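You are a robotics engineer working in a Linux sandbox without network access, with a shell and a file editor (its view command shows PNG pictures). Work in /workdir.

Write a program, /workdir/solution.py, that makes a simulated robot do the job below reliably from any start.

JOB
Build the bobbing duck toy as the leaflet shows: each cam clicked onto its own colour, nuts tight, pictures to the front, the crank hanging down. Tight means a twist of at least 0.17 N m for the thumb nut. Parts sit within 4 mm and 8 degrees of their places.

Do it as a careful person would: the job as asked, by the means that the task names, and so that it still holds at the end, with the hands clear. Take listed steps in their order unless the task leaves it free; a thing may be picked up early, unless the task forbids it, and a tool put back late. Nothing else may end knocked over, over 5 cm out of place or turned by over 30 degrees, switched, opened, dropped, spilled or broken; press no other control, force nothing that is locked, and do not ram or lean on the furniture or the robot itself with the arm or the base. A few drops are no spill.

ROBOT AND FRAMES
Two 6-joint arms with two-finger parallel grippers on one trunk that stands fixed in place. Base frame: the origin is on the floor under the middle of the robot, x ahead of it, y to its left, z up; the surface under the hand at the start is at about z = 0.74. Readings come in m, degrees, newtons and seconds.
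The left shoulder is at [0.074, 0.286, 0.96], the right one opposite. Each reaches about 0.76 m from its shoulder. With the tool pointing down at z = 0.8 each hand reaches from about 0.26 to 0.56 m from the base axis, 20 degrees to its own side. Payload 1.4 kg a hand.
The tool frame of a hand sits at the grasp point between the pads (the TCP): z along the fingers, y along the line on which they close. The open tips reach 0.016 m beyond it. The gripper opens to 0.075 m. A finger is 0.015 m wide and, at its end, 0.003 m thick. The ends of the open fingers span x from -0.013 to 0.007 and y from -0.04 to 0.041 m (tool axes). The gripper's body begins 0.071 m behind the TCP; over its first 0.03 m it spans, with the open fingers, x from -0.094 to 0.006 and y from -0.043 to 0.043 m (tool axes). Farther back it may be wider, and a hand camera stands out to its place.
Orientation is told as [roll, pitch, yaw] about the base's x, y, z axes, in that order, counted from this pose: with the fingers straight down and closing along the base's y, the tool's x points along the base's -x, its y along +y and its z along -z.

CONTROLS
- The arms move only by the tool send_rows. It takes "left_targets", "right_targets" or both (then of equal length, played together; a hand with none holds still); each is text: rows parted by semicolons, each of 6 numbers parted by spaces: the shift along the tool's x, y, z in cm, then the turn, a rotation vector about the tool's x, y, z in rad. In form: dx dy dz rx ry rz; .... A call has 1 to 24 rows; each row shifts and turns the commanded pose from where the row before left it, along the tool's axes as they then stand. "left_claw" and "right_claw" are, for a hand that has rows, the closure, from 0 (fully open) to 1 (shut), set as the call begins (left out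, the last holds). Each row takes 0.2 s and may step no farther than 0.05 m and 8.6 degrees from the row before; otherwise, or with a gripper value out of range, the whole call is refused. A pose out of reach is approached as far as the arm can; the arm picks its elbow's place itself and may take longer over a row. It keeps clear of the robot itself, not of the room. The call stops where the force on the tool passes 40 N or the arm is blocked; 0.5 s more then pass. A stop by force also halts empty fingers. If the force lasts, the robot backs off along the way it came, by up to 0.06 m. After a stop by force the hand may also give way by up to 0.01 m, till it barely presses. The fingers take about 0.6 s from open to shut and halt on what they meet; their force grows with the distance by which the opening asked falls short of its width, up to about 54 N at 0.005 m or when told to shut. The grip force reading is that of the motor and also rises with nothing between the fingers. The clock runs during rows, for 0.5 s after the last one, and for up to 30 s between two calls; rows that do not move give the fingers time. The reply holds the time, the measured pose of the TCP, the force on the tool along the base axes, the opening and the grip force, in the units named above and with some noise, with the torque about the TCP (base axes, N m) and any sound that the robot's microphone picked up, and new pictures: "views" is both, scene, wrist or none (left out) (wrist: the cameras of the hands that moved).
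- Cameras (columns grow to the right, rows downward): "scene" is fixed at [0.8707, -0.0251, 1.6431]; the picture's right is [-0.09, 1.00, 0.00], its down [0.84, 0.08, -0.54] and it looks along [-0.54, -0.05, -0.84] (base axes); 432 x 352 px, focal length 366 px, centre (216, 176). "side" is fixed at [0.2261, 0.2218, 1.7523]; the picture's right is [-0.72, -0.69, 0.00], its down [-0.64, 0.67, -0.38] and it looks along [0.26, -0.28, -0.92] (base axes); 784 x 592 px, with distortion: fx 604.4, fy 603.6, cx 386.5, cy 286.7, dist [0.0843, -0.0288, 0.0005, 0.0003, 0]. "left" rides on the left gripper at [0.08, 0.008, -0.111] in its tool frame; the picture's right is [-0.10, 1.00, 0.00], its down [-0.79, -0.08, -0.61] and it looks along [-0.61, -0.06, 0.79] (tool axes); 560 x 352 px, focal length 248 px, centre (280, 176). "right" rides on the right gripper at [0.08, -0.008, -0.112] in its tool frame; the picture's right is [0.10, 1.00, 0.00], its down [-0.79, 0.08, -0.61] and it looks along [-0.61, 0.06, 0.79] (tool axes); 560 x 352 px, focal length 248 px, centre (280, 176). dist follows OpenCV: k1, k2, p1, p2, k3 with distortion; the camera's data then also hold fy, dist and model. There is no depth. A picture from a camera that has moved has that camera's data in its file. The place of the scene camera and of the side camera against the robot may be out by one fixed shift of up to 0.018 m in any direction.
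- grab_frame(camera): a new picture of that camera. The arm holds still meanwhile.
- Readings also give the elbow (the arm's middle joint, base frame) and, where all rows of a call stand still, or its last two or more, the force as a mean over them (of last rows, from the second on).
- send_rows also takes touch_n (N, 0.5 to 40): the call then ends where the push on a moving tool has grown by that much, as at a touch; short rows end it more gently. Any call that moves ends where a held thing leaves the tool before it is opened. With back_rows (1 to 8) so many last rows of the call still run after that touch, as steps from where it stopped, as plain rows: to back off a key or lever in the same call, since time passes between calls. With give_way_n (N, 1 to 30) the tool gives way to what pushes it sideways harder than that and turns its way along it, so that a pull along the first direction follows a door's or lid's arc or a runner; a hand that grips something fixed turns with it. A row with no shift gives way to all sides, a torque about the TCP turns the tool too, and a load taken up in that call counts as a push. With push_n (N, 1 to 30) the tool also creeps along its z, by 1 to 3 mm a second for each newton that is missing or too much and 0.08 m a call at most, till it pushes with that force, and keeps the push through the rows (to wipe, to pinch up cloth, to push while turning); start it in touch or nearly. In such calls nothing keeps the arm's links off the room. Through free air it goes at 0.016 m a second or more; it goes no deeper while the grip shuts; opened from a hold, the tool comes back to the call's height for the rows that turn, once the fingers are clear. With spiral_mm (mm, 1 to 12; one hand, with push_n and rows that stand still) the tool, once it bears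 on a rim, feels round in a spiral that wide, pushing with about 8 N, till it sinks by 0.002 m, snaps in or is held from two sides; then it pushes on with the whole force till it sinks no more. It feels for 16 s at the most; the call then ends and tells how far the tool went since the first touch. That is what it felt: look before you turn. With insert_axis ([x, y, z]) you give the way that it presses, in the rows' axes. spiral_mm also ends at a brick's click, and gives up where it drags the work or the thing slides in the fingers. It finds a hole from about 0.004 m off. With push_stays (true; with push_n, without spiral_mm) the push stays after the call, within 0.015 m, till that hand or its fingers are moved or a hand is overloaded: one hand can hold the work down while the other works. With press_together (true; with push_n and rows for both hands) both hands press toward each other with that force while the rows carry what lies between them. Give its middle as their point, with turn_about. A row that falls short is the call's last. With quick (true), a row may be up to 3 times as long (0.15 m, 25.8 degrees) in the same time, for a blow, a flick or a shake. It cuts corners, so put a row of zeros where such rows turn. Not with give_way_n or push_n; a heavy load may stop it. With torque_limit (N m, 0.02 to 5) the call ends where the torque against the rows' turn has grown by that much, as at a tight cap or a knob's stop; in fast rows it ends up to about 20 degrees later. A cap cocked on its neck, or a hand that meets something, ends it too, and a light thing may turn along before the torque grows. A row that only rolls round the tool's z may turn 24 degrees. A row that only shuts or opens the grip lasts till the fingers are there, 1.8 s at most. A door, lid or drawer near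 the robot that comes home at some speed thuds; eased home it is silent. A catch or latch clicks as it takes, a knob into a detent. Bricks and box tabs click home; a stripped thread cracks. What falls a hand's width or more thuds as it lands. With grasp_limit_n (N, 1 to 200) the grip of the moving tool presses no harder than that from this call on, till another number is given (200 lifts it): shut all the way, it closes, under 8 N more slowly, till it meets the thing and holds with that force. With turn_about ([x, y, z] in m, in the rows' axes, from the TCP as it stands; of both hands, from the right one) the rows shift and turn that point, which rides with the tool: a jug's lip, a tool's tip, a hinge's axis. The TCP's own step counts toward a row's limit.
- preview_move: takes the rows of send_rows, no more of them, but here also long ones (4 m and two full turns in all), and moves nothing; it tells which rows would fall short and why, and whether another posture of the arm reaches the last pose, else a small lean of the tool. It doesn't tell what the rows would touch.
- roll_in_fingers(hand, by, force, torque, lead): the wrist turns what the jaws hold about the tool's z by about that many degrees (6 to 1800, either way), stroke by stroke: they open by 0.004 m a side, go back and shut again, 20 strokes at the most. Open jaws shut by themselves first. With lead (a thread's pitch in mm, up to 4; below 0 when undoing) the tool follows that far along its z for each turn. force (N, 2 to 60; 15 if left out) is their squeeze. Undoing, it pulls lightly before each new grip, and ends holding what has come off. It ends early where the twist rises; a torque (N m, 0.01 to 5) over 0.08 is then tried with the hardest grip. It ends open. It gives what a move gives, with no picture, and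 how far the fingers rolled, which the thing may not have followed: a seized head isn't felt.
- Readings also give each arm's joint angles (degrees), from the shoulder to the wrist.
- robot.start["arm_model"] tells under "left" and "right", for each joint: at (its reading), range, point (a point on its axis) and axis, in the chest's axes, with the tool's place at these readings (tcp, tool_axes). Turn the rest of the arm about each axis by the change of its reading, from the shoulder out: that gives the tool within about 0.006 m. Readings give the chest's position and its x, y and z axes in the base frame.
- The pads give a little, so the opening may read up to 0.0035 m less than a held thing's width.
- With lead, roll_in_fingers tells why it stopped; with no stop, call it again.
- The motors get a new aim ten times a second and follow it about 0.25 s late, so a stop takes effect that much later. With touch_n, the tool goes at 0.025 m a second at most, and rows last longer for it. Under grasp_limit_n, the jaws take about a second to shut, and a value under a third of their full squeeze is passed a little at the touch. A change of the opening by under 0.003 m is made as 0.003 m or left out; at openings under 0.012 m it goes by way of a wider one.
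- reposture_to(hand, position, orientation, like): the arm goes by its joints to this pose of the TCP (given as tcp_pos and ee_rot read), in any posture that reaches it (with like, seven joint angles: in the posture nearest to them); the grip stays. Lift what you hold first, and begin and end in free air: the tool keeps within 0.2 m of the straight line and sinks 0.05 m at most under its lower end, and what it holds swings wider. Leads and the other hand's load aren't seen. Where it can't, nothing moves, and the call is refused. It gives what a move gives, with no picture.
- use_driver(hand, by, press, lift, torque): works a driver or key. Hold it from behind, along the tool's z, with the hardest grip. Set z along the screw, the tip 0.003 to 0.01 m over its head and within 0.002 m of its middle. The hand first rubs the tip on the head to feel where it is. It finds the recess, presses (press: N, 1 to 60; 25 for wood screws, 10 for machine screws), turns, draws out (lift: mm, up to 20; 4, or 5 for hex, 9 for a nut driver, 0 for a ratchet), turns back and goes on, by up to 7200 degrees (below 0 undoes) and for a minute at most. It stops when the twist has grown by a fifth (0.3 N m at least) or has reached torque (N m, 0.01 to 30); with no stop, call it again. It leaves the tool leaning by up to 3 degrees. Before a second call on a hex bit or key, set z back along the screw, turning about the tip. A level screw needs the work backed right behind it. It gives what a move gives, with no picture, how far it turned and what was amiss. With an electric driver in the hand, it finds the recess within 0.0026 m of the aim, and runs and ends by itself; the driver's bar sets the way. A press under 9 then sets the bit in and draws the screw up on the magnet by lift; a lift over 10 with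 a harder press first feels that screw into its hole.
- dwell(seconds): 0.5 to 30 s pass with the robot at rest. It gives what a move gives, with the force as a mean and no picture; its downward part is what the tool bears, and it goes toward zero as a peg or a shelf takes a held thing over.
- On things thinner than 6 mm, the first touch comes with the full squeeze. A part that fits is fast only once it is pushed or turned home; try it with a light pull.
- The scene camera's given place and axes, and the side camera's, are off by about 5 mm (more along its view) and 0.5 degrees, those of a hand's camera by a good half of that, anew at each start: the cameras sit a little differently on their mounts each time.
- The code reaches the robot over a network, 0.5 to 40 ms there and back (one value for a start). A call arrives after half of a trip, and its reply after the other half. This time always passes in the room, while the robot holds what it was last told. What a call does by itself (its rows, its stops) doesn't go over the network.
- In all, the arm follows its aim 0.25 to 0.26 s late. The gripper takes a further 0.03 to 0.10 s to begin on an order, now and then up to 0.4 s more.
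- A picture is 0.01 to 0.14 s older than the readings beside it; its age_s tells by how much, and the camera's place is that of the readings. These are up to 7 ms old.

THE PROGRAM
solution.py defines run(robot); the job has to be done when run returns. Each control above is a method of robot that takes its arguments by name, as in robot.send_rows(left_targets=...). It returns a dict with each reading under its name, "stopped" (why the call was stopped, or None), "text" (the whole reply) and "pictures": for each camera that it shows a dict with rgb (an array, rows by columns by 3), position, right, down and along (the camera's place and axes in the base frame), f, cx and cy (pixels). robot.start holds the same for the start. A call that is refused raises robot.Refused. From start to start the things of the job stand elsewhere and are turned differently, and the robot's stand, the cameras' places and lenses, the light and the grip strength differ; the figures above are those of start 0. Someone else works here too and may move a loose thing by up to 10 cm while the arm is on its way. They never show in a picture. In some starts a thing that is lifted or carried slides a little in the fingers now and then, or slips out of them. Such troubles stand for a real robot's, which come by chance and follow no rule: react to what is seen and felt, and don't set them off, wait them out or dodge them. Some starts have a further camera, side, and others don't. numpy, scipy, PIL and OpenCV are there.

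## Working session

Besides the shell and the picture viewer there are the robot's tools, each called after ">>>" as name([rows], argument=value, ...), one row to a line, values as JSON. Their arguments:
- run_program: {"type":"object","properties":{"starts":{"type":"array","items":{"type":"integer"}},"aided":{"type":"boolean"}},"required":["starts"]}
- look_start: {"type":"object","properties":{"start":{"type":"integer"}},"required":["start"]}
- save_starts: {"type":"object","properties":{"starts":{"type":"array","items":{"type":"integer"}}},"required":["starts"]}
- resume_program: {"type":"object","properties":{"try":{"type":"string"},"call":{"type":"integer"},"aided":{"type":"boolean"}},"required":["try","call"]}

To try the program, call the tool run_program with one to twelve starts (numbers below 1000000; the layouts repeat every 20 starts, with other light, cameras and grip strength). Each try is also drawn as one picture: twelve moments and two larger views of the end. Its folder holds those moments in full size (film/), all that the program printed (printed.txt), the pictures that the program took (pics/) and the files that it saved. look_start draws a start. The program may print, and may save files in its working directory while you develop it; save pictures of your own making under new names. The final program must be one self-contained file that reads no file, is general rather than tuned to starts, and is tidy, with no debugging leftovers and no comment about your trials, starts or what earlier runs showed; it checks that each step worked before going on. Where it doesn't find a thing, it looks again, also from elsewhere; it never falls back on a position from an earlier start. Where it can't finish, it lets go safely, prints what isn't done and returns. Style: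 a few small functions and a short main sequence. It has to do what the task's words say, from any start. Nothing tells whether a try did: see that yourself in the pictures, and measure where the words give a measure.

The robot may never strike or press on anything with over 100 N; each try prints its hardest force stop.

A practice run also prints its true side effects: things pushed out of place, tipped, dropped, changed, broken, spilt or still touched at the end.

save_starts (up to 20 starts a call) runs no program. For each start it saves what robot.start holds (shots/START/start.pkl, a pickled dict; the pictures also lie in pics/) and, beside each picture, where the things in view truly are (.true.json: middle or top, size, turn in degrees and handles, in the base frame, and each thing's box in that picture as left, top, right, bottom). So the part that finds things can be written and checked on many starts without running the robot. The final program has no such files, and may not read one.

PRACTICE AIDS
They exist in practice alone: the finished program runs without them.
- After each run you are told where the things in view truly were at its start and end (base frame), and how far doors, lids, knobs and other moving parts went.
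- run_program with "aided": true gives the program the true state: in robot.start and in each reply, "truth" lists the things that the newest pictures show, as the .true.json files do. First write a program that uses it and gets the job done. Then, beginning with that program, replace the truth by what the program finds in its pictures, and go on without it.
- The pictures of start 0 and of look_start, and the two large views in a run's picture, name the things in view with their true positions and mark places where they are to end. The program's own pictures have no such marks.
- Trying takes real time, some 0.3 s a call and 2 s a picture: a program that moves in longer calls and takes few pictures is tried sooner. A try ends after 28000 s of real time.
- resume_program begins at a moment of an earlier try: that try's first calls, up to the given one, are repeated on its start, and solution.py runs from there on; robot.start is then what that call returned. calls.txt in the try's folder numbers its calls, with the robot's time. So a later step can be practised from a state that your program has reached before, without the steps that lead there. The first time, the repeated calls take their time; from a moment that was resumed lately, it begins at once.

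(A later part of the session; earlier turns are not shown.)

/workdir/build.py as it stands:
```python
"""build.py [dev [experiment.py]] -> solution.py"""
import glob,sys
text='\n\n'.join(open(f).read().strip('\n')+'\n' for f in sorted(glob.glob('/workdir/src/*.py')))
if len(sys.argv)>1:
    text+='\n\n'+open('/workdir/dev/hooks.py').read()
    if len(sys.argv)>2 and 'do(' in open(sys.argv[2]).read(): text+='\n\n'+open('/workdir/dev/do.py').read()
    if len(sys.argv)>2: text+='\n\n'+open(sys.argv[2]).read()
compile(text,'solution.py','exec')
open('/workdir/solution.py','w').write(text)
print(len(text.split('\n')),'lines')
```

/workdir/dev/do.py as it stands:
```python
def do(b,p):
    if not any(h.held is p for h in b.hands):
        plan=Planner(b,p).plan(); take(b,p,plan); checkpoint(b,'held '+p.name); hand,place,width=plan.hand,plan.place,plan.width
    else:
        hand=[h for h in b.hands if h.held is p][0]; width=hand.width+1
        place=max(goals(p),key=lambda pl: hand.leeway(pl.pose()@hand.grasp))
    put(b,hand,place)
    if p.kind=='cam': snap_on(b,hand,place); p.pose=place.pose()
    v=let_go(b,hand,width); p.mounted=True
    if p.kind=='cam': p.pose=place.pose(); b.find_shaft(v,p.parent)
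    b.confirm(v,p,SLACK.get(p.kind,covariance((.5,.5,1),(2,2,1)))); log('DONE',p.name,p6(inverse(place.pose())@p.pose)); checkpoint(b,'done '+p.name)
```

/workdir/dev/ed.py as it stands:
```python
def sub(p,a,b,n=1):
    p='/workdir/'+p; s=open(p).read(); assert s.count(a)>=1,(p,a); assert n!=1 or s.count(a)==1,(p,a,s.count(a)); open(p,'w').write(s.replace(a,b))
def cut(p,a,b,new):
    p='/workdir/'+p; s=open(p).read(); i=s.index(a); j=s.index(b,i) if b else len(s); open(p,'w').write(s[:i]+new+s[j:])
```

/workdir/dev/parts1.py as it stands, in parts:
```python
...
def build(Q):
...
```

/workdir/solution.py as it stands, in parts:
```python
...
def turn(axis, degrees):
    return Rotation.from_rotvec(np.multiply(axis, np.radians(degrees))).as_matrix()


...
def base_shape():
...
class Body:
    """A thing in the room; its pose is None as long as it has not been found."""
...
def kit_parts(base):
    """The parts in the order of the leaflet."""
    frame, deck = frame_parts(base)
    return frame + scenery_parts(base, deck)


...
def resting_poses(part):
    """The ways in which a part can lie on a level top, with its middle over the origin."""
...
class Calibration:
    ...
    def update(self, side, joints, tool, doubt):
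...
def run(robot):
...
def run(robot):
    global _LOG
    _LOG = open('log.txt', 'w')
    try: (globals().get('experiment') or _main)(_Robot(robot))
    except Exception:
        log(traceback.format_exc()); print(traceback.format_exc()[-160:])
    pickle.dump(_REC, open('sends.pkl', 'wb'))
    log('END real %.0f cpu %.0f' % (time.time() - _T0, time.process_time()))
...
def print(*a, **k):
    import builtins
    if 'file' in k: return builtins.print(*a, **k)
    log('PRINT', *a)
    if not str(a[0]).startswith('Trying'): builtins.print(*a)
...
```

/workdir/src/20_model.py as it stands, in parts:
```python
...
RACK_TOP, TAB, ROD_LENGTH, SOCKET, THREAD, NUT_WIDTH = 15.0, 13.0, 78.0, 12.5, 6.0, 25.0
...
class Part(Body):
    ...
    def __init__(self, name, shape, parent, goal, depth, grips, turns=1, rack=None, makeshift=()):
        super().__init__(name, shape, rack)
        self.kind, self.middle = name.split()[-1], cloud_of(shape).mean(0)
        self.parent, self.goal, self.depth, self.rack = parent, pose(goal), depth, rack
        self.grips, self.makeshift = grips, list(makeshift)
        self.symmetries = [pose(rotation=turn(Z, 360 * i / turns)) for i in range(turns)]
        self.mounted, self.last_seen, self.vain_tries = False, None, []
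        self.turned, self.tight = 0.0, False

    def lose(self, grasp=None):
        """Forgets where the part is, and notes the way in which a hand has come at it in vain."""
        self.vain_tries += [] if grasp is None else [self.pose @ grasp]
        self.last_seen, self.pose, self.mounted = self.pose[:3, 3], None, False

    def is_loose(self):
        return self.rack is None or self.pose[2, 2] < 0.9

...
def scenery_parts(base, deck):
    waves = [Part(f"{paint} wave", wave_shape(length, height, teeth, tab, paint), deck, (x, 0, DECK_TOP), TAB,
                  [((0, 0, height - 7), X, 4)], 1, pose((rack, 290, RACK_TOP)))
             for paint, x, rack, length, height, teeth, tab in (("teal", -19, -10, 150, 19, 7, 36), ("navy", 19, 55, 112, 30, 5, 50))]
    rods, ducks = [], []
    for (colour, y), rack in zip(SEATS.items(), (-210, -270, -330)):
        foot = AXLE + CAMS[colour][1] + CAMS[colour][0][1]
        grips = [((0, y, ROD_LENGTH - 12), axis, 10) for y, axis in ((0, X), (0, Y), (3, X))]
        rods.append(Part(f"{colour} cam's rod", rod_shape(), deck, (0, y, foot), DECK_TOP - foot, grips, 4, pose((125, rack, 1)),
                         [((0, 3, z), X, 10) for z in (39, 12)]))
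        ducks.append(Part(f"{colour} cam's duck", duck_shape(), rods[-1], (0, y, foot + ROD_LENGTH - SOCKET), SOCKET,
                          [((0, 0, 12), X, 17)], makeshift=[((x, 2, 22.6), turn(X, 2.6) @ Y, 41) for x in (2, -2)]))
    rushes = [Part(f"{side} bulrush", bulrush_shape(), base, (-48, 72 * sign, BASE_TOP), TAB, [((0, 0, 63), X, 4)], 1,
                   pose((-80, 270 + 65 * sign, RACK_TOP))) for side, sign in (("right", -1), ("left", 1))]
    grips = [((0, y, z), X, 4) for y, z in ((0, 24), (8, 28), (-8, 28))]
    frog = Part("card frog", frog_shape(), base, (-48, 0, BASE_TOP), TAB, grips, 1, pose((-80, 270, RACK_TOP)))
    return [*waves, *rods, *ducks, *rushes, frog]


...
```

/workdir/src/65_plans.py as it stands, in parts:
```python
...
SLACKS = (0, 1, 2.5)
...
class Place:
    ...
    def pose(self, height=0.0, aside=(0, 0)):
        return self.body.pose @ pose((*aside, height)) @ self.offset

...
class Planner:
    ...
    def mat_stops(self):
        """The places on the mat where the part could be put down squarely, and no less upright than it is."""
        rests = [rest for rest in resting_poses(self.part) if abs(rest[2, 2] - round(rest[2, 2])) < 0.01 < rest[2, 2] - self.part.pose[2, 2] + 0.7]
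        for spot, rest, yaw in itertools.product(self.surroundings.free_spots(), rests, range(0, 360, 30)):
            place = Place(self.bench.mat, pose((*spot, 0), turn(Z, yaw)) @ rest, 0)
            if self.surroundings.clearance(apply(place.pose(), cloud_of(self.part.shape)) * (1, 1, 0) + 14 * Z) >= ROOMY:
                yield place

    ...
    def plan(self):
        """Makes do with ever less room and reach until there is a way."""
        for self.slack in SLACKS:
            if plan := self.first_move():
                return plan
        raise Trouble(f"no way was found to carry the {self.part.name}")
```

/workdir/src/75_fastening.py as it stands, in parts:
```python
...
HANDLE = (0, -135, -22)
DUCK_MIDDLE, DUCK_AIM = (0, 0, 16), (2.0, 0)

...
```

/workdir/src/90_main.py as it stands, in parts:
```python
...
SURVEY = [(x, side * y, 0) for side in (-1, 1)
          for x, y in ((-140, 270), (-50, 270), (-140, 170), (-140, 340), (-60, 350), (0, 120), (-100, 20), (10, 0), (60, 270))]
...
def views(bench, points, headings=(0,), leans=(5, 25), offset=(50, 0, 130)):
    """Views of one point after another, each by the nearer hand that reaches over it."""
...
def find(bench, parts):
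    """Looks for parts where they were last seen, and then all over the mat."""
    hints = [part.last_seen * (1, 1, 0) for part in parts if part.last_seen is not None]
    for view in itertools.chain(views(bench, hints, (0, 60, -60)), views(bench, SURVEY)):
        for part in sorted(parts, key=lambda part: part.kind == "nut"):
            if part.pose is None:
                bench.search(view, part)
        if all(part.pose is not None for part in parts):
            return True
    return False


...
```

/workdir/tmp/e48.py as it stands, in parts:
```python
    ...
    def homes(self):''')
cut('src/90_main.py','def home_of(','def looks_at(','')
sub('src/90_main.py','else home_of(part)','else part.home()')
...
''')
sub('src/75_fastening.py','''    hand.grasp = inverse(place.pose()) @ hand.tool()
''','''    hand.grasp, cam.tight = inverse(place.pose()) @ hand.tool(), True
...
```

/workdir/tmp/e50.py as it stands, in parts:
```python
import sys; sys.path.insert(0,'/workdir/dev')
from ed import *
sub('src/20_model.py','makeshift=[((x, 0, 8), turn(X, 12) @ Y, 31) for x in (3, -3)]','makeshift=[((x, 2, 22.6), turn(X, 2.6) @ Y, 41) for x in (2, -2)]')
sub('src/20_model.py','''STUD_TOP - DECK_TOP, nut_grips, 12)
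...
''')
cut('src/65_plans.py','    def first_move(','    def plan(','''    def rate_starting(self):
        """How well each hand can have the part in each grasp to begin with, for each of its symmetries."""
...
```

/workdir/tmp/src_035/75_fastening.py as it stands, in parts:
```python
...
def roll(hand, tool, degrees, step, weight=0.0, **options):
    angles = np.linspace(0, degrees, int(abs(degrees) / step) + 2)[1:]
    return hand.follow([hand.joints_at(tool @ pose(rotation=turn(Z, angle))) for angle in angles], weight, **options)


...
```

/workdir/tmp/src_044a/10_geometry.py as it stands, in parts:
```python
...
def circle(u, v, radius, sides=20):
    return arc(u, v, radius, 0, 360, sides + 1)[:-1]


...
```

```bash
cd /workdir; cat src/35_search.py src/45_hand.py; cat dev/hooks.py; cat dev/sm.py
```

```text
# -------------------------------------------------------------------- search

TABLE_X, TABLE_Y = (-215, 215), (-500, 500)


def tint(rgb):
    """Redness, brightness and blueness."""
    red, green, blue = np.moveaxis(np.asarray(rgb, np.float32), -1, 0)
    level = (red + green + blue) / 3 + 30
    return np.stack([(red - green) / level, 0.2 * np.log(level), 0.75 * (blue - (red + green) / 2) / level], axis=-1)


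@functools.lru_cache(maxsize=None)
def shades(*paints):
    """The tints that paints show from shadow to glare."""
    return cKDTree([tint(np.minimum(np.multiply(PAINTS[paint], light) + glare, 255)) for paint in paints
                    for light in np.geomspace(0.35 if paint in ("mat", "table") else 0.12, 2, 30)
                    for glare in ((0, 30, 60, 100, 150) if paint == "brass" else (0, 20))])


def colouring(shape):
    return shades(*sorted(set(shape.paints) - {"hole"}))


def photo_tints(drawing):
    """The tint of each pixel, less the colour cast that the mat shows."""
    tints = tint(cv2.GaussianBlur(drawing.photo.rgb, None, 0.8))
    mat = (drawing.paints == "mat")[drawing.face]
    return tints - (np.median(tints[mat], axis=0) - tint(PAINTS["mat"])) * (1, 0, 1) if mat.sum() > 3000 else tints


def likeness(drawing, body):
    """The share of a body's pixels that have one of its paints."""
    inside = cv2.erode(drawing.mask(body.name).astype(np.uint8), np.ones((3, 3))) > 0
    return (colouring(body.shape).query(photo_tints(drawing)[inside])[0] < 0.14).sum() / (inside.sum() + 1)


def face_likeness(drawing, body):
    """The share of a body's pixels that have the very paint that is drawn there."""
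    inside, tints, paints = drawing.mask(body.name), photo_tints(drawing), drawing.paints[drawing.face]
    return sum((shades(paint).query(tints[inside & (paints == paint)])[0] < 0.11).sum() for paint in set(paints[inside])) / (inside.sum() + 1)


def unexplained(drawing, shape, wanted):
    """The wanted pixels that the drawing does not explain, and those of them that have one of a shape's paints."""
    tints, odd = photo_tints(drawing), np.zeros((HEIGHT, WIDTH))
    for paint in set(drawing.paints):
        mask = (drawing.paints == paint)[drawing.face] & wanted
        odd[mask] = shades(paint).query(tints[mask])[0]
    mask = cv2.morphologyEx((odd > 0.11).astype(np.uint8), cv2.MORPH_OPEN, np.ones((4, 4))) > 0
    own = np.zeros_like(mask)
    own[mask] = colouring(shape).query(tints[mask])[0] < 0.11
    return mask, own


@functools.lru_cache(maxsize=None)
def resting_poses(part):
    """The ways in which a part can lie on a level top, with its middle over the origin."""
    poses, corners = [], part.shape.corners - part.middle
    compass = np.array(circle(0, 0, 1)).T
    for *down, _ in sorted(ConvexHull(corners).equations, key=lambda plane: -plane[3]):
        up = np.negative(down)
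        rotation = Rotation.align_vectors([Z], [up])[0].as_matrix()
        x, y, z = rotation @ corners.T
        steady = (np.c_[x, y][z < z.min() + 0.1] @ compass).max(0).min() > -0.24 * z.min()
        if steady and all(rest[2, :3] @ symmetry[:3, :3] @ up < 0.9 for rest in poses for symmetry in part.symmetries):
            poses.append(pose(-z.min() * Z, rotation) @ pose(-part.middle))
    return poses


def settled(part):
    """The pose in which a part comes to rest when it is let go on the mat."""
    rests = [rest @ symmetry for rest in resting_poses(part) for symmetry in part.symmetries]
    rest = max(rests, key=lambda rest: rest[2, :3] @ part.pose[2, :3])
    swing = Rotation.align_vectors([Z], [part.pose[:3, :3] @ rest[2, :3]])[0].as_matrix()
    return pose((*apply(part.pose, part.middle)[:2], apply(rest, part.middle)[2]), swing @ part.pose[:3, :3]) @ pose(-part.middle)


def silhouette(photo, shape, place, scale):
    """The shape's outline in a scaled photo, as a small picture with a border, and where its corner lies."""
    pixels = photo.project(apply(place, shape.corners)).clip(-WIDTH, 2 * WIDTH) * scale
    corner = np.floor(pixels.min(0)).astype(int) - 3
    picture = np.zeros(np.ceil(pixels.max(0) - corner + 4).astype(int)[::-1], np.uint8)
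    spots = np.round((pixels - corner) * 16).astype(np.int32)
    for loops in shape.loops:
        cv2.fillPoly(picture, [spots[loop] for loop in loops], 1, shift=4)
    return picture, corner


def match_blob(drawing, part, evidence, blob, level):
    """Scores and poses in which a part, resting at a level, would cover a blob best."""
    photo, shape, size = drawing.photo, part.shape, np.linalg.norm(np.ptp(part.shape.corners, axis=0))
    left, top, width, height = blob
    centre = np.array([left + width / 2, top + height / 2])
    scale = min(1.0, 45 * np.linalg.norm(photo.on_level(centre, level) - photo.pose[:3, 3]) / (size * photo.focal))
    border = 160
    small = np.pad(cv2.resize(evidence, None, fx=scale, fy=scale, interpolation=cv2.INTER_AREA), border)
    reach = int(min(max(width, height) * scale / 2 + 4, 40))
    matches = []
    for rest, yaw in itertools.product(resting_poses(part), range(0, 360, 10)):
        middle = level + apply(rest, shape.corners)[:, 2].max() / 2
        place = pose((*photo.on_level(centre, middle)[:2], level), turn(Z, yaw)) @ rest
        picture, corner = silhouette(photo, shape, place, scale)
        template = (1.4 * picture - 0.4 * cv2.dilate(picture, np.ones((5, 5)))).astype(np.float32)
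        u, v = (corner + border - reach).clip(0)
        window = small[v:v + len(picture) + 2 * reach, u:u + picture.shape[1] + 2 * reach]
        if min(np.subtract(window.shape, picture.shape)) >= 0:
            _, score, _, spot = cv2.minMaxLoc(cv2.matchTemplate(window, template, cv2.TM_CCORR))
            shift = photo.on_level(centre + (np.add(spot, (u, v)) - border - corner) / scale, middle) - photo.on_level(centre, middle)
            matches.append((score / scale ** 2, shifted(place, shift)))
    return sorted(matches, key=lambda match: -match[0])


def sightings(drawing, part):
    """For each patch of a part's colours that the drawing does not explain: the likeliest poses."""
    photo, shape = drawing.photo, part.shape
    hidden = cv2.dilate((drawing.paints == "finger")[drawing.face].astype(np.uint8), np.ones((9, 9))) > 0
    mask, own = unexplained(drawing, shape, ~hidden)
    evidence = np.where(hidden, 0, 1.6 * mask + 0.4 * own - 1).astype(np.float32)
    near_own = cv2.dilate(cv2.morphologyEx(own.astype(np.uint8), cv2.MORPH_OPEN, np.ones((3, 3))), np.ones((9, 9)))
    _, _, boxes, centres = cv2.connectedComponentsWithStats(near_own * mask)
    smallest = np.prod(np.sort(np.ptp(shape.corners, axis=0))[:2])
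    for box, centre in sorted(zip(boxes[1:], centres[1:]), key=lambda pair: -pair[0][4]):
        nearness = drawing.nearness[int(centre[1]), int(centre[0])]
        ground = apply(photo.pose, photo.rays(centre) / nearness) if nearness > 0 else photo.on_level(centre, TABLE_TOP)
        distance = apply(inverse(photo.pose), ground)[2]
        on_table = TABLE_X[0] < ground[0] < TABLE_X[1] and TABLE_Y[0] < ground[1] < TABLE_Y[1] and distance > 0
        if on_table and box[4] * (distance / photo.focal) ** 2 > 0.35 * smallest:
            matches = []
            for level in {round(ground[2]), 0} if ground[2] > 1 else {round(ground[2])}:
                matches += match_blob(drawing, part, evidence, box[:4], level)
            yield distinct(shape, sorted(matches, key=lambda match: -match[0]))


def distinct(shape, matches, count=5):
    """The best few poses that differ in where they put the shape's surface, or in the paints that face up."""
    kept, seen = [], []
    for score, place in matches[:40]:
        points, paints = apply(place, cloud_of(shape)), set(np.compress(shape.normals @ place[2, :3] > 0.9, shape.paints))
        novel = all(paints != others or tree.query(points)[0].max() > 4 for tree, others in seen)
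        if score > 0.6 * matches[0][0] > 0 and len(kept) < count and novel:
            kept.append((score, place))
            seen.append((cKDTree(points), paints))
    return kept
# --------------------------------------------------------------------- hands

FRICTION_BAND = np.radians([0.3, 0.62, 0.36, 0.24, 0.26, 0.24])
BACKLASH = np.radians([0.1, 0, 0, 0, 0.03, 0])
FLEX = np.array([0.05, 0.05, 0.05, 0.09, 0.09, 0.09])
STIFFNESS = 1000 * np.array([80, 80, 80, 10, 10, 10])
MOST_SAG = np.radians([0.15, 0.4, 0.35, 0.3, 0.25, 0.6])
STILL = np.radians(0.02)
JOINT_ERRORS = np.radians([0.4, 0.4, 0.5, 2.5, 1.5, 2.5])
SHOULDER_PLAY = np.radians([0, 1.2, 0, 0, 0, 0])


class Trouble(Exception):
    """A step did not work out."""


class Calibration:
    """A Kalman filter for the errors of both arms' joint readings, for how each arm stands, and for where the kit lies.

    An arm stands so that its errors cancel where the tool is held straight ahead of the shoulder.
    """

    def __init__(self):
        self.kit = pose((400, 0, MAT_HEIGHT))
        self.spots = {side: pose((430, 300 * SIDE[side], 1000)) for side in SIDE}
        self.columns = {"left": np.arange(12), "right": np.arange(12, 24)}
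        self.offsets, self.footings, spreads = {}, {}, []
        for side, spot in self.spots.items():
            jacobian = forward(side, joints_for(side, spot @ pose(rotation=POINTING_DOWN)))[1]
            tie = -np.r_[jacobian[:3], np.outer(Y, SHOULDER_PLAY > 0)]
            self.offsets[side], self.footings[side] = SHOULDER_PLAY, nudged(spot, tie @ SHOULDER_PLAY)
            root = np.r_[np.eye(6), tie] * JOINT_ERRORS
            spreads.append(root @ root.T + block_diag(np.zeros((6, 6)), covariance(1, 0.2)))
        self.spread = block_diag(*spreads, np.diag(np.square([40, 40, 2, np.radians(3)])))

    def frame(self, side):
        """The base frame as an arm has it, in the kit frame."""
        return inverse(self.kit) @ self.footings[side] @ inverse(self.spots[side])

    def tool(self, side, joints):
        return self.frame(side) @ forward(side, joints + self.offsets[side])[0]

    def joints(self, side, tool):
        return joints_for(side, inverse(self.frame(side)) @ tool) - self.offsets[side]

    def slopes(self, side, joints):
        """How the tool's pose, in its own axes, changes with each of the unknowns."""
        place, jacobian = forward(side, joints + self.offsets[side])
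        slopes = np.zeros((6, len(self.spread)))
        slopes[:, self.columns[side]] = np.c_[np.kron(np.eye(2), place[:3, :3].T) @ jacobian, lever(inverse(place) @ self.spots[side])]
        slopes[:, -4:] = -lever(inverse(self.frame(side) @ place))[:, [0, 1, 2, 5]]
        return slopes

    def tool_spread(self, side, joints):
        slopes = self.slopes(side, joints)
        return slopes @ self.spread @ slopes.T

    def moved(self, side, change):
        columns = self.columns[side][:6]
        self.spread[columns, columns] += np.radians(0.13) ** 2 * min(np.linalg.norm(change), 1) + np.radians(0.015) ** 2

    def update(self, side, joints, tool, doubt):
        spread = self.tool_spread(side, joints)
        gain = self.spread @ self.slopes(side, joints).T @ inverse(spread)
        step = gain @ difference(self.tool(side, joints), tool)
        self.spread = self.spread - gain @ (spread - doubt) @ gain.T
        self.kit = nudged(self.kit, np.r_[step[-4:-1], 0, 0, step[-1]])
        for name, columns in self.columns.items():
            self.offsets[name] = self.offsets[name] + step[columns[:6]]
            self.footings[name] = nudged(self.footings[name], step[columns[6:]])
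        self.offsets[side] = self.offsets[side] + self.joints(side, tool) - joints


def between(start, end, count):
    """Poses at even steps along the straight way from one pose to another."""
    step = difference(start, end)
    return [nudged(start, step * part) for part in np.arange(1, count + 1) / count]


class Hand:
    """One arm: it moves its tool through the kit frame, allowing for the friction of its joints."""

    def __init__(self, robot, side, calibration):
        self.robot, self.side, self.calibration = robot, side, calibration
        self.sag = np.zeros(6)
        self.held, self.grasp, self.first_grasp, self.held_width = None, None, None, 0.0
        self.heard, self.twist = "", 0.0
        self.joints = read_joints(side, robot.start)
        self.read(robot.start)
        picture = robot.start["pictures"][side]
        axes = Rotation.from_matrix(np.c_[picture["right"], picture["down"], picture["along"]]).as_matrix()
        self.mount = inverse(forward(side, self.joints)[0]) @ pose(np.multiply(picture["position"], 1000), axes)
        self.mount_spread = covariance(2.5, 0.2)
        self.take_up_command()

    def read(self, reply, aim=None):
        motors = read_joints(self.side, reply)
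        if aim is not None:
            strain = aim - self.sag - motors
            motors = motors - FLEX * (strain - strain.clip(-FRICTION_BAND, FRICTION_BAND))
        joints = np.clip(self.joints, motors - BACKLASH, motors + BACKLASH)
        self.calibration.moved(self.side, joints - self.joints)
        self.joints, self.width = joints, 1000 * reply[f"{self.side}_gripper_width"]
        self.reply = reply
        self.heard += "".join(line for line in reply["text"].splitlines() if line.startswith("heard"))
        if self.held:
            self.held.pose = self.tool() @ inverse(self.grasp)

    def tool(self):
        return self.calibration.tool(self.side, self.joints)

    def joints_at(self, tool):
        return self.calibration.joints(self.side, tool)

    def leeway(self, tool):
        """The degrees left to the nearest limit, of the joints as they read or as they truly stand."""
        joints = self.joints_at(tool)
        return np.minimum(joint_leeway(joints), joint_leeway(joints + self.calibration.offsets[self.side]) + 2)

    def allowed(self, tool, points, slack=0):
        """Whether the robot, going by its own readings, sees points of the hand clear of its stand."""
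        x, _, z = apply(forward(self.side, self.joints_at(tool) + self.sag)[0], points).T
        return not ((x < SHELF_FRONT + 11 - 3 * slack) & (z < SHELF_TOP + 3)).any()

    def take_up_command(self):
        """Sets the commanded pose to the one that holds the arm where it is."""
        self.aim = self.joints + self.sag
        self.command = forward(self.side, self.aim)[0]
        angles = Rotation.from_matrix(self.command[:3, :3] @ POINTING_DOWN).as_euler("xyz", degrees=True)
        self.read(self.robot.reposture_to(hand=self.side, position=list(self.command[:3, 3] / 1000), orientation=list(angles)))

    def send(self, aims, **options):
        """Plays joint aims as rows; false if the robot stopped on the way."""
        length = 3 if options.get("quick") else 1
        aims = [part for a, b in zip([self.aim, *aims], aims)
                for part in np.linspace(a, b, int(row_share(self.side, a, b) / length) + 2)[1:]]
        for first in range(0, len(aims), 24):
            rows, command = rows_text(self.command, [forward(self.side, aim)[0] for aim in aims[first:first + 24]])
< truncated lines 283-293 >
...    return True

    def check_hold(self):
        if self.held and self.width < 0.25 * self.held_width:
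            part, self.held = self.held, None
            part.lose()
            raise Trouble(f"the {part.name} slipped out of the fingers")

    def lead(self, change, share=1.0):
        """How far ahead of the joints the aim has to be to keep them moving that way."""
        return self.sag + share * FRICTION_BAND * np.sign(change) * (np.abs(change) > STILL)

    def follow(self, path, weight=0.0, **options):
        """Moves through joint angles, bearing down with some newtons."""
        changes = np.diff([self.joints, *path], axis=0)
        aims = [(self.joints, self.lead(changes[0], 0.6))] if len(path) > 1 else []
        aims += [(joints, self.lead(change)) for joints, change in zip(path, changes)]
        return self.send([joints + lead + self.strain(joints, -weight * Z, PAD) for joints, lead in aims], **options)

    def line(self, target, step=15.0, **options):
        shift, angle = np.linalg.norm(difference(self.tool(), target).reshape(2, 3), axis=1)
        count = int(max(shift / step, np.degrees(angle) / min(step, 6))) + 1
        return self.follow([self.joints_at(tool) for tool in between(self.tool(), target, count)], **options)

    def miss(self, target, tip):
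        """How far the tool is from a target: at a point that it carries, and in degrees."""
        tool = self.tool()
        return apply(target, tip) - apply(tool, tip), np.degrees(rotvec(target[:3, :3] @ tool[:3, :3].T))

    def strain(self, joints, force, tip):
        """How far the aim has to lie beyond the joints for a point to push with a force."""
        place, jacobian = forward(self.side, joints + self.calibration.offsets[self.side])
        slopes = jacobian[:3] + np.cross(jacobian[3:].T, place[:3, :3] @ tip).T
        return slopes.T @ self.calibration.kit[:3, :3] @ force * (1 + FLEX) / STIFFNESS

    def push(self, target, force, tip, **options):
        """Aims at a target, and so far beyond it that a point would push there with a force."""
        aim = self.joints_at(target) + self.sag + self.strain(self.joints, force, tip)
        return self.send(list(np.linspace(self.aim, aim, 4)[1:]), **options)

    def relax(self):
        self.send([self.joints + self.sag])

    def settle(self, target, tip=PAD, within=0.9, tries=6):
        """Closes in on a target in free air, and learns meanwhile how far the arm sags."""
        for _ in range(tries):
            shift, angles = self.miss(target, tip)
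            if np.linalg.norm(shift * (1, 1, 0.5)) < within and np.linalg.norm(angles) < 0.6 * within:
                return True
            before, wanted = self.joints, self.joints_at(target)
            change = (wanted - before) * (np.abs(wanted - before) > 0.3 * FRICTION_BAND)
            self.follow([before + change])
            short = (before + change - self.joints).clip(-FRICTION_BAND, FRICTION_BAND) * (change != 0)
            self.sag = (self.sag + 0.35 * short).clip(-MOST_SAG, MOST_SAG)
        return False

    def cloud(self):
        """Points all over the gripper and what it holds."""
        points = gripper_cloud(round(self.width))
        return np.r_[points, apply(inverse(self.grasp), cloud_of(self.held.shape))] if self.held else points

    def set_opening(self, opening, **options):
        self.send([self.joints + self.sag] * 3, **{f"{self.side}_claw": float(np.clip(1 - opening / FULL_OPENING, 0, 1))}, **options)

    def hold(self, part, planned):
        """Notes how a part sits between the shut fingers: as it was seen, but squared up and centred by the pads."""
        step = difference(planned @ pose(PAD), inverse(part.pose) @ self.tool() @ pose(PAD)) * (1, 0, 1, 0, 1, 0)
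        self.held, self.grasp = part, nudged(planned @ pose(PAD), step) @ pose(-PAD)
        self.first_grasp, self.held_width, self.heard = self.grasp, self.width, ""
        part.vain_tries = []

    def bodies(self):
        tool = self.tool()
        fingers = [Body(f"finger {self.side} {sign}", shape, tool @ pose(sign * self.width / 2 * Y)) for sign, shape in FINGERS.items()]
        return [Body(f"palm {self.side}", PALM, tool), *fingers]
# ---- development harness (not part of the final program)
import sys, os, time, pickle, traceback
np.set_printoptions(precision=2, suppress=True, linewidth=200)
_LOG = None; _N = [0]; _T0 = time.time(); _BENCH = [None]; _CALLS = [0]; _NOW = [0.0]
def log(*a):
    print('[%d %.0f]' % (_CALLS[0], _NOW[0]), *a, file=_LOG, flush=True)
def p6(m): return '(%.1f %.1f %.1f | %.1f %.1f %.1f)' % (*m[:3, 3], *np.degrees(rotvec(m)))
def d6(a, b):
    r = b[:3, :3] @ a[:3, :3].T
    return '(%.1f %.1f %.1f | %.1f %.1f %.1f)' % (*(b[:3, 3] - a[:3, 3]), *np.degrees(rotvec(r)))
def _save(view):
    d = view.record; d.update(after={b.name: b.pose for b in view.bodies if b.pose is not None and not b.name.startswith(('finger', 'palm'))}, camera_after=view.photo.pose)
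    os.makedirs('look', exist_ok=True); pickle.dump(d, open('look/%03d.pkl' % d['n'], 'wb'))
_orient = Bench.orient
def _logged_orient(self, hand, photo, lost=False):
    before = hand.tool(); base = self.base.pose; t = time.process_time(); _N[0] += 1; n = _N[0]
    record = dict(n=n, f=photo.focal, call=_CALLS[0], kit=self.calibration.kit, rgb=photo.rgb.astype(np.uint8), camera=photo.pose, side=hand.side, width=hand.width, mount=hand.mount, joints=hand.joints,
                  poses={b.name: b.pose for b in self.bodies()}, held=hand.held and hand.held.name, grasp=hand.first_grasp, spread=self.calibration.tool_spread(hand.side, hand.joints), mounted=[p.name for p in self.mounted()], subjects=[])
    try: view = _orient(self, hand, photo, lost)
    except Trouble:
        os.makedirs('look', exist_ok=True); pickle.dump(dict(record, after=record['poses'], camera_after=photo.pose), open('look/%03d.pkl' % n, 'wb')); log('LOOK', n, 'BAD'); raise
    view.record = record; _save(view); moved = np.abs(difference(base, self.base.pose) * (1, 1, 1, 57, 57, 57)).max() > 0.5
    log('LOOK', n, hand.side[0], d6(before, hand.tool()), ' '.join('%.2f/%d' % (view.found[b].sum() / max(1, len(view.found[b])), len(view.found[b])) for b in (self.mat, self.racks, self.base) if b in view.found), 'base' + d6(base, self.base.pose) if moved else '', '%.1fs' % (time.process_time() - t) if time.process_time() - t > 1 else '')
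    return view
Bench.orient = _logged_orient
_vfit = View.fit
def _logged_vfit(self, guesses, watched, least, tries=1):
    b = watched[0]; before = b.pose; ok = _vfit(self, guesses, watched, least, tries)
    if hasattr(self, 'record'):
        if not _QUIET[0]: log('   fit', b.name, 'ok' if ok else 'NO', '%.2f/%d' % (self.share(b), len(self.found[b])), d6(before, b.pose), 's%.0f' % guesses[0].surprise())
        self.record['subjects'].append((b.name,)); _save(self)
    return ok
View.fit = _logged_vfit
_QUIET = [False]; _search = Bench.search
def _logged_search(self, view, part, least=0.65):
    _QUIET[0] = True; t = time.process_time(); ok = _search(self, view, part, least); _QUIET[0] = False; _save(view)
    log('   search', part.name, p6(part.pose) if ok else 'none', 'least %.2f' % least, '%.1fs' % (time.process_time() - t)); return ok
Bench.search = _logged_search
_REC = []
_send = Hand.send
def _logged_send(self, aims, **options):
    before = self.joints; ok = _send(self, aims, **options); r = self.reply; s = self.side
    _REC.append(dict(call=_CALLS[0], side=s, aims=np.array(aims), before=before, joints=self.joints, force=r[s + '_ft_force'], mean=r.get(s + '_mean force'), torque=r[s + '_wrist_torque'], width=self.width, grip=r[s + '_finger_force'], ok=ok, held=self.held and self.held.name, tool=self.tool(), options=options))
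    return ok
Hand.send = _logged_send
def snap(name, hand, bench=None):
    hand.send([hand.aim], views='wrist'); p = hand.reply['pictures'][hand.side]
    pickle.dump(dict(picture=p, camera=hand.tool() @ hand.mount, tool=hand.tool(), width=hand.width, grasp=hand.grasp), open(name + '.pkl', 'wb')); cv2.imwrite(name + '.png', p['rgb'][..., ::-1])
class _Robot:
    def __init__(self, robot): self._r = robot; self.start = robot.start
    def __getattr__(self, name):
        f = getattr(self._r, name)
        if not callable(f) or isinstance(f, type): return f
        def call(*a, **k):
            r = f(*a, **k); _CALLS[0] += 1; _NOW[0] = r.get('time', _NOW[0])
            if 'out of reach' in r.get('text', ''): log('SHORT', [l for l in r['text'].split('\n') if 'out of reach' in l])
            if r.get('stopped'): log('STOPPED', name, r['stopped'])
            extra = [l for l in r.get('text', '').split('\n') if any(w in l.lower() for w in ('sound', 'heard', 'click', 'thud', 'crack'))]
            if extra: log('SOUND', extra)
            return r
        return call
def checkpoint(bench, tag):
    robots = [h.robot for h in bench.hands]; replies = [h.reply for h in bench.hands]
    for h in bench.hands: h.robot = None; h.reply = {k: v for k, v in h.reply.items() if k != 'pictures'}
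    state = dict(cal=bench.calibration.__dict__, hands=[{k: (v.name if isinstance(v, Body) else v) for k, v in h.__dict__.items() if k != 'calibration'} for h in bench.hands],
                 bodies={b.name: {k: v for k, v in b.__dict__.items() if k not in ('shape', 'parent', 'goal', 'grips', 'depth', 'symmetries', 'rack', 'makeshift')} for b in [bench.base] + bench.parts}, calls=_CALLS[0], n=_N[0])
    os.makedirs('ck', exist_ok=True); pickle.dump(state, open('ck/%d.pkl' % _CALLS[0], 'wb'))
    for h, r, y in zip(bench.hands, robots, replies): h.robot = r; h.reply = y
    log('CHECKPOINT', tag, 'call', _CALLS[0])
def restore(robot, path):
    state = pickle.load(open(path, 'rb')); init = Hand.__init__
    Hand.__init__ = lambda self, robot, side, calibration: setattr(self, 'calibration', calibration)
    bench = Bench(robot); Hand.__init__ = init
    bench.calibration.__dict__.update(state['cal']); named = {b.name: b for b in [bench.base] + bench.parts}
    for name, d in state['bodies'].items():
        d = dict(d); d.pop('goal', None); named[name].__dict__.update(d)
    for h, d in zip(bench.hands, state['hands']):
        h.heard = ''; h.__dict__.update(d); h.robot = robot; h.held = named.get(h.held)
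    _CALLS[0] = state['calls']; _N[0] = state['n']
    return bench
def part(bench, name): return next(p for p in bench.parts if p.name == name)
_main = globals().get('run')
def run(robot):
    global _LOG
    _LOG = open('log.txt', 'w')
    try: (globals().get('experiment') or _main)(_Robot(robot))
    except Exception:
        log(traceback.format_exc()); print(traceback.format_exc()[-160:])
    pickle.dump(_REC, open('sends.pkl', 'wb'))
    log('END real %.0f cpu %.0f' % (time.time() - _T0, time.process_time()))
def _where(hand, place):
    P = inverse(place.pose()) @ hand.held.pose; return p6(P)
def _wrap(name, before=None, after=None):
    f = globals()[name]
    def g(*a, **k):
        if before: log(name, before(*a, **k))
        r = f(*a, **k)
        if after: log(name, '->', after(r, *a, **k))
        return r
    globals()[name] = g
_wrap('take', lambda b, p, pl: '%s %s w%.0f lean %.0f leeway %.0f' % (p.name, pl.hand.side, pl.width, np.degrees(np.arccos(-(p.pose @ pl.grasp)[2, 2].clip(-1, 1))), pl.hand.leeway(p.pose @ pl.grasp)),
      lambda r, b, p, pl: 'width %.1f/%.1f grasp off %s' % (pl.hand.held_width, pl.hand.width, p6(inverse(pl.grasp) @ pl.hand.grasp)))
_wrap('slide_in', lambda h, pl, aside: '%s from %s' % (np.round(aside, 1), _where(h, pl)), lambda r, h, pl, aside: '%s %s' % (r, _where(h, pl)))
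_press = press
def press(hand, place, force, *a):
    before = _where(hand, place); r = _press(hand, place, force, *a); log('   press', force, a, before, '->', _where(hand, place), hand.reply[hand.side + '_ft_force']); return r
_find_turn = Bench.find_turn
def _logged_find_turn(self, view, shaft):
    a = _find_turn(self, view, shaft); log('   turn %.1f' % a); return a
Bench.find_turn = _logged_find_turn
_wrap('hook_on', lambda b, h, seat, pl, aside: '%s tilt %.0f from %s' % (np.round(aside, 1), np.degrees(rotvec(inverse(pl.body.pose) @ seat.body.pose)[1]), _where(h, seat)), lambda r, b, h, seat, pl, aside: '%s %s' % (r, _where(h, pl if r else seat)))
_carry = carry
def carry(bench, p):
    _BENCH[0] = bench
    checkpoint(bench, 'carry ' + p.name)
    try: _carry(bench, p)
    except Trouble as t: log('TROUBLE', t); raise
    except Exception: log('ERROR', traceback.format_exc()); raise
    log('DONE' if p.mounted else 'NOT HOME', p.name, 'lost' if p.pose is None else p6(inverse(bench.base.pose @ p.goal) @ p.pose))
_stroke = stroke
def stroke(b, h, nut, headings):
    n = len(_REC); r = _stroke(b, h, nut, headings)
    log('stroke', h.side[0], r, 'turned', nut.turned, 'w %.1f' % h.width, ' '.join('%.2f' % x['torque'][2] for x in _REC[n:])); return r
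_tighten = tighten
def tighten(bench, p):
    checkpoint(bench, 'tighten ' + p.name)
    try: _tighten(bench, p)
    except Trouble as t: log('TROUBLE', t); raise
    except Exception: log('ERROR', traceback.format_exc()); raise
_wrap('set_crank', lambda b, s, a: '%.1f' % a)
_wrap('hang_crank', lambda b, s, w: '', lambda r, b, s, w: 'angle %.1f base %s' % (b.shaft_angle(s), p6(b.base.pose)))
_wrap('put', lambda b, h, pl: '%s -> %s %s' % (h.held.name, pl.body.name, p6(pl.offset)))
def print(*a, **k):
    import builtins
    if 'file' in k: return builtins.print(*a, **k)
    log('PRINT', *a)
    if not str(a[0]).startswith('Trying'): builtins.print(*a)
_wrap('duck_offset', None, lambda r, b, d: '%s %s' % (d.name, np.round(r, 1)))
"""sm.py RUN [starts]: compact summary"""
import sys,glob,re
for d in sorted(glob.glob('/workdir/runs/%03d_start*'%int(sys.argv[1])),key=lambda d:int(d.split('start')[1])):
    if len(sys.argv)>2 and d.split('start')[1] not in sys.argv[2:]: continue
    out=[];pecks=0;last=None;n=0
    for l in open(d+'/log.txt'):
        m=re.match(r'\[(\d+) (\d+)\] (.*)',l)
        if not m: continue
        c,t,x=m.groups()
        if x.startswith('hook_on [') or x.startswith('slide_in [') and 'cam' not in cur.split()[-1:]: pecks+=1
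        if x.startswith('CHECKPOINT'): cur=x.split(' call')[0]
        s=None
        if x.startswith('DONE'): s=''.join(w[:4] if i else w[0] for i,w in enumerate(x[5:].split(' (')[0].replace("cam's ",'').split()))+'%d'%pecks; pecks=0
        elif x.startswith('NOT HOME'): s='\n  [%s] %s p%d'%(c,x,pecks); pecks=0
        elif x.startswith(('TROUBLE','ERROR')): s='\n  [%s] %s p%d'%(c,x.replace('TROUBLE ','!'),pecks); pecks=0
        elif x.startswith('END'): s='\n  t=%s %s'%(t,x)
        elif x.startswith('SOUND') and 'snap' not in x: s='<%s>'%x[15:-2]
        elif x.startswith('STOPPED'): s='<stop@%s>'%c
        if s and s.split('] ')[-1]==last and s.startswith('\n'): out.append('+')
        elif s: out.append(s); last=s.split('] ')[-1]
    print('==',d.split('/')[-1],*out)
```

```bash
cd /workdir; cp -r src tmp/src_044b; cat dev/ed.py; cat dev/mcd.py; cat > tmp/t45.py <<'E'
import runpy,numpy as np,subprocess
subprocess.run('python3 build.py',shell=True,cwd='/workdir')
g=runpy.run_path('/workdir/solution.py'); globals().update(g)
base=Body('base',base_shape(),np.eye(4))
np.set_printoptions(precision=2,suppress=True,linewidth=200)
seen=set()
for part in kit_parts(base):
    if part.kind in seen and part.kind!='cam': continue
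    seen.add(part.kind)
    corners=part.shape.corners-part.middle
    out=[]
    for *down,d in sorted(ConvexHull(corners).equations,key=lambda p:-p[3]):
        up=-np.array(down); R=Rotation.align_vectors([Z],[up])[0].as_matrix()
        def rise(t): return min(-(corners@(R.T@turn(Z,a)@turn(Y,t)@Z)).min() for a in range(0,360,30))+d
        if rise(12)>0 and all(o@s[:3,:3]@up<0.9 for o,_,_ in out for s in part.symmetries): out.append((up,rise(12),rise(25)))
    print(part.name,part.middle,'old',[r[2,:3] for r in resting_poses(part)])
    for o in out: print('     ',o[0],'%.2f %.2f'%o[1:])
E
python3 tmp/t45.py
```

```text
def sub(p,a,b,n=1):
    p='/workdir/'+p; s=open(p).read(); assert s.count(a)>=1,(p,a); assert n!=1 or s.count(a)==1,(p,a,s.count(a)); open(p,'w').write(s.replace(a,b))
def cut(p,a,b,new):
    p='/workdir/'+p; s=open(p).read(); i=s.index(a); j=s.index(b,i) if b else len(s); open(p,'w').write(s[:i]+new+s[j:])
"""mcd.py A B kinds: planner on dropped parts"""
from feas import *
C=[(359,-110),(359,-60),(359,-10),(359,40),(359,90),(409,-60),(409,-10),(409,40),(459,-60),(459,-10)]
a,b_=int(sys.argv[1]),int(sys.argv[2])
for kind in sys.argv[3:]:
    kind,_,which=kind.partition(':'); out=[]; t0=time.time()
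    for seed in range(a,b_):
        rng=np.random.default_rng(seed); c=np.array(C[seed%10])+rng.normal(size=2)*2; b,B=bench(c,seed)
        ps=[p for p in b.parts if p.kind==kind]; p=ps[rng.integers(len(ps))]
        for q in b.parts[:b.parts.index(p)]: q.pose=q.goal; q.mounted=True
        start=p.pose[:2,3]; R=b.relief(p); rests=resting_poses(p); rest=rests[int(which)] if which else rests[rng.integers(len(rests))]
        for k in range(3000):
            t=rng.random(); xy=start*t+p.goal[:2,3]*(1-t)+rng.normal(size=2)*35
            p.pose=pose((*xy,0),turn(Z,rng.random()*360))@rest
            if abs(xy[0]+10)<170 and R.clearance(apply(p.pose,cloud_of(p.shape))*(1,1,0)+5*Z)>=2: break
        tag='%d,%d '%tuple(xy)
        for k in range(5):
            P=Planner(b,p)
            try: pl=P.plan()
            except Trouble: tag+='NONE'; break
            tag+=pl.hand.side[0]+('%g'%P.slack if P.slack else '')
            if pl.last: break
            p.pose=pl.place.pose()
            if not pl.place.depth: p.pose=settled(p)
        out.append(tag)
    print(kind,which,'%.0fs'%(time.time()-t0),' | '.join(out),flush=True)
2185 lines
right cheek [ 0.    0.   32.07] old [array([0., 1., 0.])]
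      [-0.  1. -0.] 5.93 11.83
      [ 1. -0. -0.] 0.30 -0.82
      [ 0.  0. -1.] 0.11 -1.65
crank shaft [  0.   -20.78  -3.06] old [array([-1., -0.,  0.]), array([ 1., -0.,  0.]), array([ 0.2 , -0.  , -0.98])]
      [-1. -0.  0.] 0.60 1.51
      [ 1. -0. -0.] 0.60 1.51
      [-0.45 -0.01 -0.89] 0.23 0.23
      [ 0.45 -0.01 -0.89] 0.23 0.23
blue cam [ 0.   -0.   -3.37] old [array([0., 1., 0.]), array([0., 0., 1.])]
      [-0.  1.  0.] 3.45 6.77
      [0. 0. 1.] 0.67 0.51
      [-0.11  0.   -0.99] 0.04 0.12
green cam [ 0.   -0.    2.06] old [array([0., 1., 0.]), array([0., 0., 1.])]
      [-0.  1.  0.] 2.77 5.38
      [ 0.08 -0.   -1.  ] 0.16 0.82
      [-0. -0.  1.] 0.73 0.77
red cam [ 0. -0.  7.] old [array([0., 1., 0.]), array([0., 0., 1.])]
      [-0.  1.  0.] 3.09 6.04
      [-0. -0.  1.] 0.70 0.67
      [-0.11  0.   -0.99] 0.03 0.08
pond deck [ 0.77 -0.2   8.  ] old [array([0., 0., 1.]), array([ 0.,  0., -1.]), array([-1.,  0.,  0.]), array([1., 0., 0.])]
      [0. 0. 1.] 5.70 11.18
      [-0. -0. -1.] 5.70 11.18
      [-1. -0. -0.] 1.05 0.74
      [ 1. -0. -0.] 1.01 0.59
left nut [-0.   -0.    6.89] old [array([0., 0., 1.]), array([ 0.,  0., -1.]), array([0.26, 0.97, 0.  ])]
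      [-0. -0.  1.] 1.20 2.10
      [ 0.  0. -1.] 2.52 4.76
      [ 0.26  0.97 -0.  ] 0.49 0.38
teal wave [ 0.   -0.    6.06] old [array([1., 0., 0.]), array([-1.,  0.,  0.])]
      [ 1.  0. -0.] 2.65 5.28
      [-1.  0. -0.] 2.65 5.28
      [-0.  0. -1.] 0.13 -0.37
red cam's rod [ 0.  0. 39.] old [array([0., 1., 0.])]
      [-0.  1. -0.] 0.93 1.64
      [0. 0. 1.] 0.19 -1.54
      [-0. -0. -1.] 0.19 -1.54
red cam's duck [ 0.    3.28 15.49] old [array([-1.,  0.,  0.]), array([1., 0., 0.]), array([ 0.  ,  0.39, -0.92]), array([ 0.  , -0.93,  0.37]), array([0., 0., 1.]), array([0.  , 0.98, 0.21])]
      [-1.  0. -0.] 3.03 5.75
      [ 1. -0. -0.] 3.03 5.75
      [-0.    0.39 -0.92] 1.46 2.25
      [ 0.   -0.93  0.37] 1.13 1.71
      [-0. -0.  1.] 1.27 1.81
      [ 0.   -0.62 -0.79] 0.04 -0.27
      [0.   0.98 0.21] 0.64 1.09
right bulrush [ 0.    0.   33.55] old [array([1., 0., 0.]), array([-1.,  0.,  0.])]
      [ 1. -0.  0.] 3.07 6.15
      [-1.  0. -0.] 3.07 6.15
      [-0.    1.   -0.06] 0.09 -0.55
      [ 0.   -1.   -0.06] 0.09 -0.55
card frog [ 0.   -0.    9.31] old [array([1., 0., 0.]), array([-1.,  0.,  0.])]
      [ 1. -0.  0.] 4.36 8.77
      [-1. -0. -0.] 4.36 8.77
```

```bash
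cd /workdir; cat > tmp/e51.py <<'E'
import sys; sys.path.insert(0,'/workdir/dev')
from ed import *
cut('src/35_search.py','    compass = np.array(circle(0, 0, 1)).T','        if steady and all(','''    tilts = np.array([turn(Z, heading) @ turn(Y, 12) @ Z for heading in range(0, 360, 30)])
    for *down, depth in sorted(ConvexHull(corners).equations, key=lambda plane: -plane[3]):
        up = np.negative(down)
        rotation = Rotation.align_vectors([Z], [up])[0].as_matrix()
        steady = ((tilts @ rotation @ corners.T).min(1) < depth).all()
''')
sub('src/35_search.py','poses.append(pose(-z.min() * Z, rotation)','poses.append(pose(-depth * Z, rotation)')
sub('src/20_model.py','''                         [((0, 3, z), X, 10) for z in (39, 12)]))
''','''                         [((0, 3, ROD_LENGTH / 2), X, 10)]))
        rods[-1].symmetries += [pose(ROD_LENGTH * Z, turn(X, 180)) @ symmetry for symmetry in rods[-1].symmetries]
''')
sub('src/20_model.py','self.mounted, self.last_seen, self.vain_tries = False, None, []','self.mounted, self.last_seen, self.losses, self.vain_tries = False, None, 0, []')
sub('src/20_model.py','self.last_seen, self.pose, self.mounted = self.pose[:3, 3], None, False','self.last_seen, self.pose, self.mounted, self.losses = self.pose[:3, 3], None, False, self.losses + 1')
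sub('src/90_main.py','''    for view in itertools.chain(views(bench, hints, (0, 60, -60)), views(bench, SURVEY)):''','''    headings = np.roll((-60, 0, 60), -sum(part.losses for part in parts))
    for view in itertools.chain(views(bench, hints, headings), views(bench, SURVEY)):''')
sub('src/65_plans.py','''                return plan
        raise Trouble''','''                return plan
        if not self.holder and self.part.is_loose():
            self.part.lose()
        raise Trouble''')
cut('src/65_plans.py','        """The places on the mat where','        for spot, rest, yaw in','''        """The places on the mat where the part could be put down no less upright than it is, and squarely if that will do."""
        rests = [rest for rest in resting_poses(self.part) if rest[2, 2] > self.part.pose[2, 2] - 0.7
                 and (abs(rest[2, 2] - round(rest[2, 2])) < 0.002 or self.slack == SLACKS[-1])]
''')
sub('src/75_fastening.py','(0, 0, 16), (2.0, 0)','(0, 0, 16), (1.0, 0)')
E
python3 tmp/e51.py; python3 tmp/t45.py | grep -v '^   '; cd dev; (time python3 mcd.py 0 6 rod:1 rod:0) 2>&1 | grep -v '^$' & (cd /workdir/dev; time python3 mcd.py 0 5 cam:2 cam:1) 2>&1 | grep -v '^$'; wait
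```

```text
2189 lines
right cheek [ 0.    0.   32.07] old [array([0., 1., 0.]), array([1., 0., 0.]), array([ 0.,  0., -1.])]
crank shaft [  0.   -20.78  -3.06] old [array([-1., -0.,  0.]), array([ 1., -0.,  0.]), array([-0.45, -0.01, -0.89]), array([ 0.45, -0.01, -0.89])]
blue cam [ 0.   -0.   -3.37] old [array([0., 1., 0.]), array([0., 0., 1.]), array([-0.11,  0.  , -0.99])]
green cam [ 0.   -0.    2.06] old [array([0., 1., 0.]), array([ 0.08,  0.  , -1.  ]), array([0., 0., 1.])]
red cam [ 0. -0.  7.] old [array([0., 1., 0.]), array([0., 0., 1.]), array([-0.11,  0.  , -0.99])]
pond deck [ 0.77 -0.2   8.  ] old [array([0., 0., 1.]), array([ 0.,  0., -1.]), array([-1.,  0.,  0.]), array([1., 0., 0.])]
left nut [-0.   -0.    6.89] old [array([0., 0., 1.]), array([ 0.,  0., -1.]), array([0.26, 0.97, 0.  ])]
teal wave [ 0.   -0.    6.06] old [array([1., 0., 0.]), array([-1.,  0.,  0.]), array([ 0.,  0., -1.])]
red cam's rod [ 0.  0. 39.] old [array([0., 1., 0.]), array([0., 0., 1.])]
red cam's duck [ 0.    3.28 15.49] old [array([-1.,  0.,  0.]), array([1., 0., 0.]), array([ 0.  ,  0.39, -0.92]), array([ 0.  , -0.93,  0.37]), array([0., 0., 1.]), array([ 0.  , -0.62, -0.79]), array([0.  , 0.98, 0.21])]
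right bulrush [ 0.    0.   33.55] old [array([1., 0., 0.]), array([-1.,  0.,  0.]), array([ 0.  ,  1.  , -0.06]), array([ 0.  , -1.  , -0.06])]
card frog [ 0.   -0.    9.31] old [array([1., 0., 0.]), array([-1.,  0.,  0.])]
rod 1 6s 66,-185 r | 150,-181 r | 74,15 r | 56,-110 r | 70,-163 r | 75,-73 r
rod 0 35s 66,-185 r | 27,-271 r | 61,-181 r | 56,-110 r | 70,-163 r | 75,-73 rr
real	0m41.138s
user	0m40.331s
sys	0m0.134s
cam 2 181s 11,-253 rrr | 79,-242 rrr | 67,21 r | 13,-183 llr | 7,-209 rll
cam 1 124s 11,-253 r | 79,-242 r | 67,21 r2.5rrr | 13,-183 r | 7,-209 l
real	5m4.858s
user	4m57.976s
sys	0m0.196s
```

```bash
cd /workdir; python3 build.py dev && python3 -c "import runpy; runpy.run_path('solution.py')"; cp -r src tmp/src_045; df -h . | tail -1
```

```text
2329 lines
/dev/vda        252G  7.3G   74G   9% /
```

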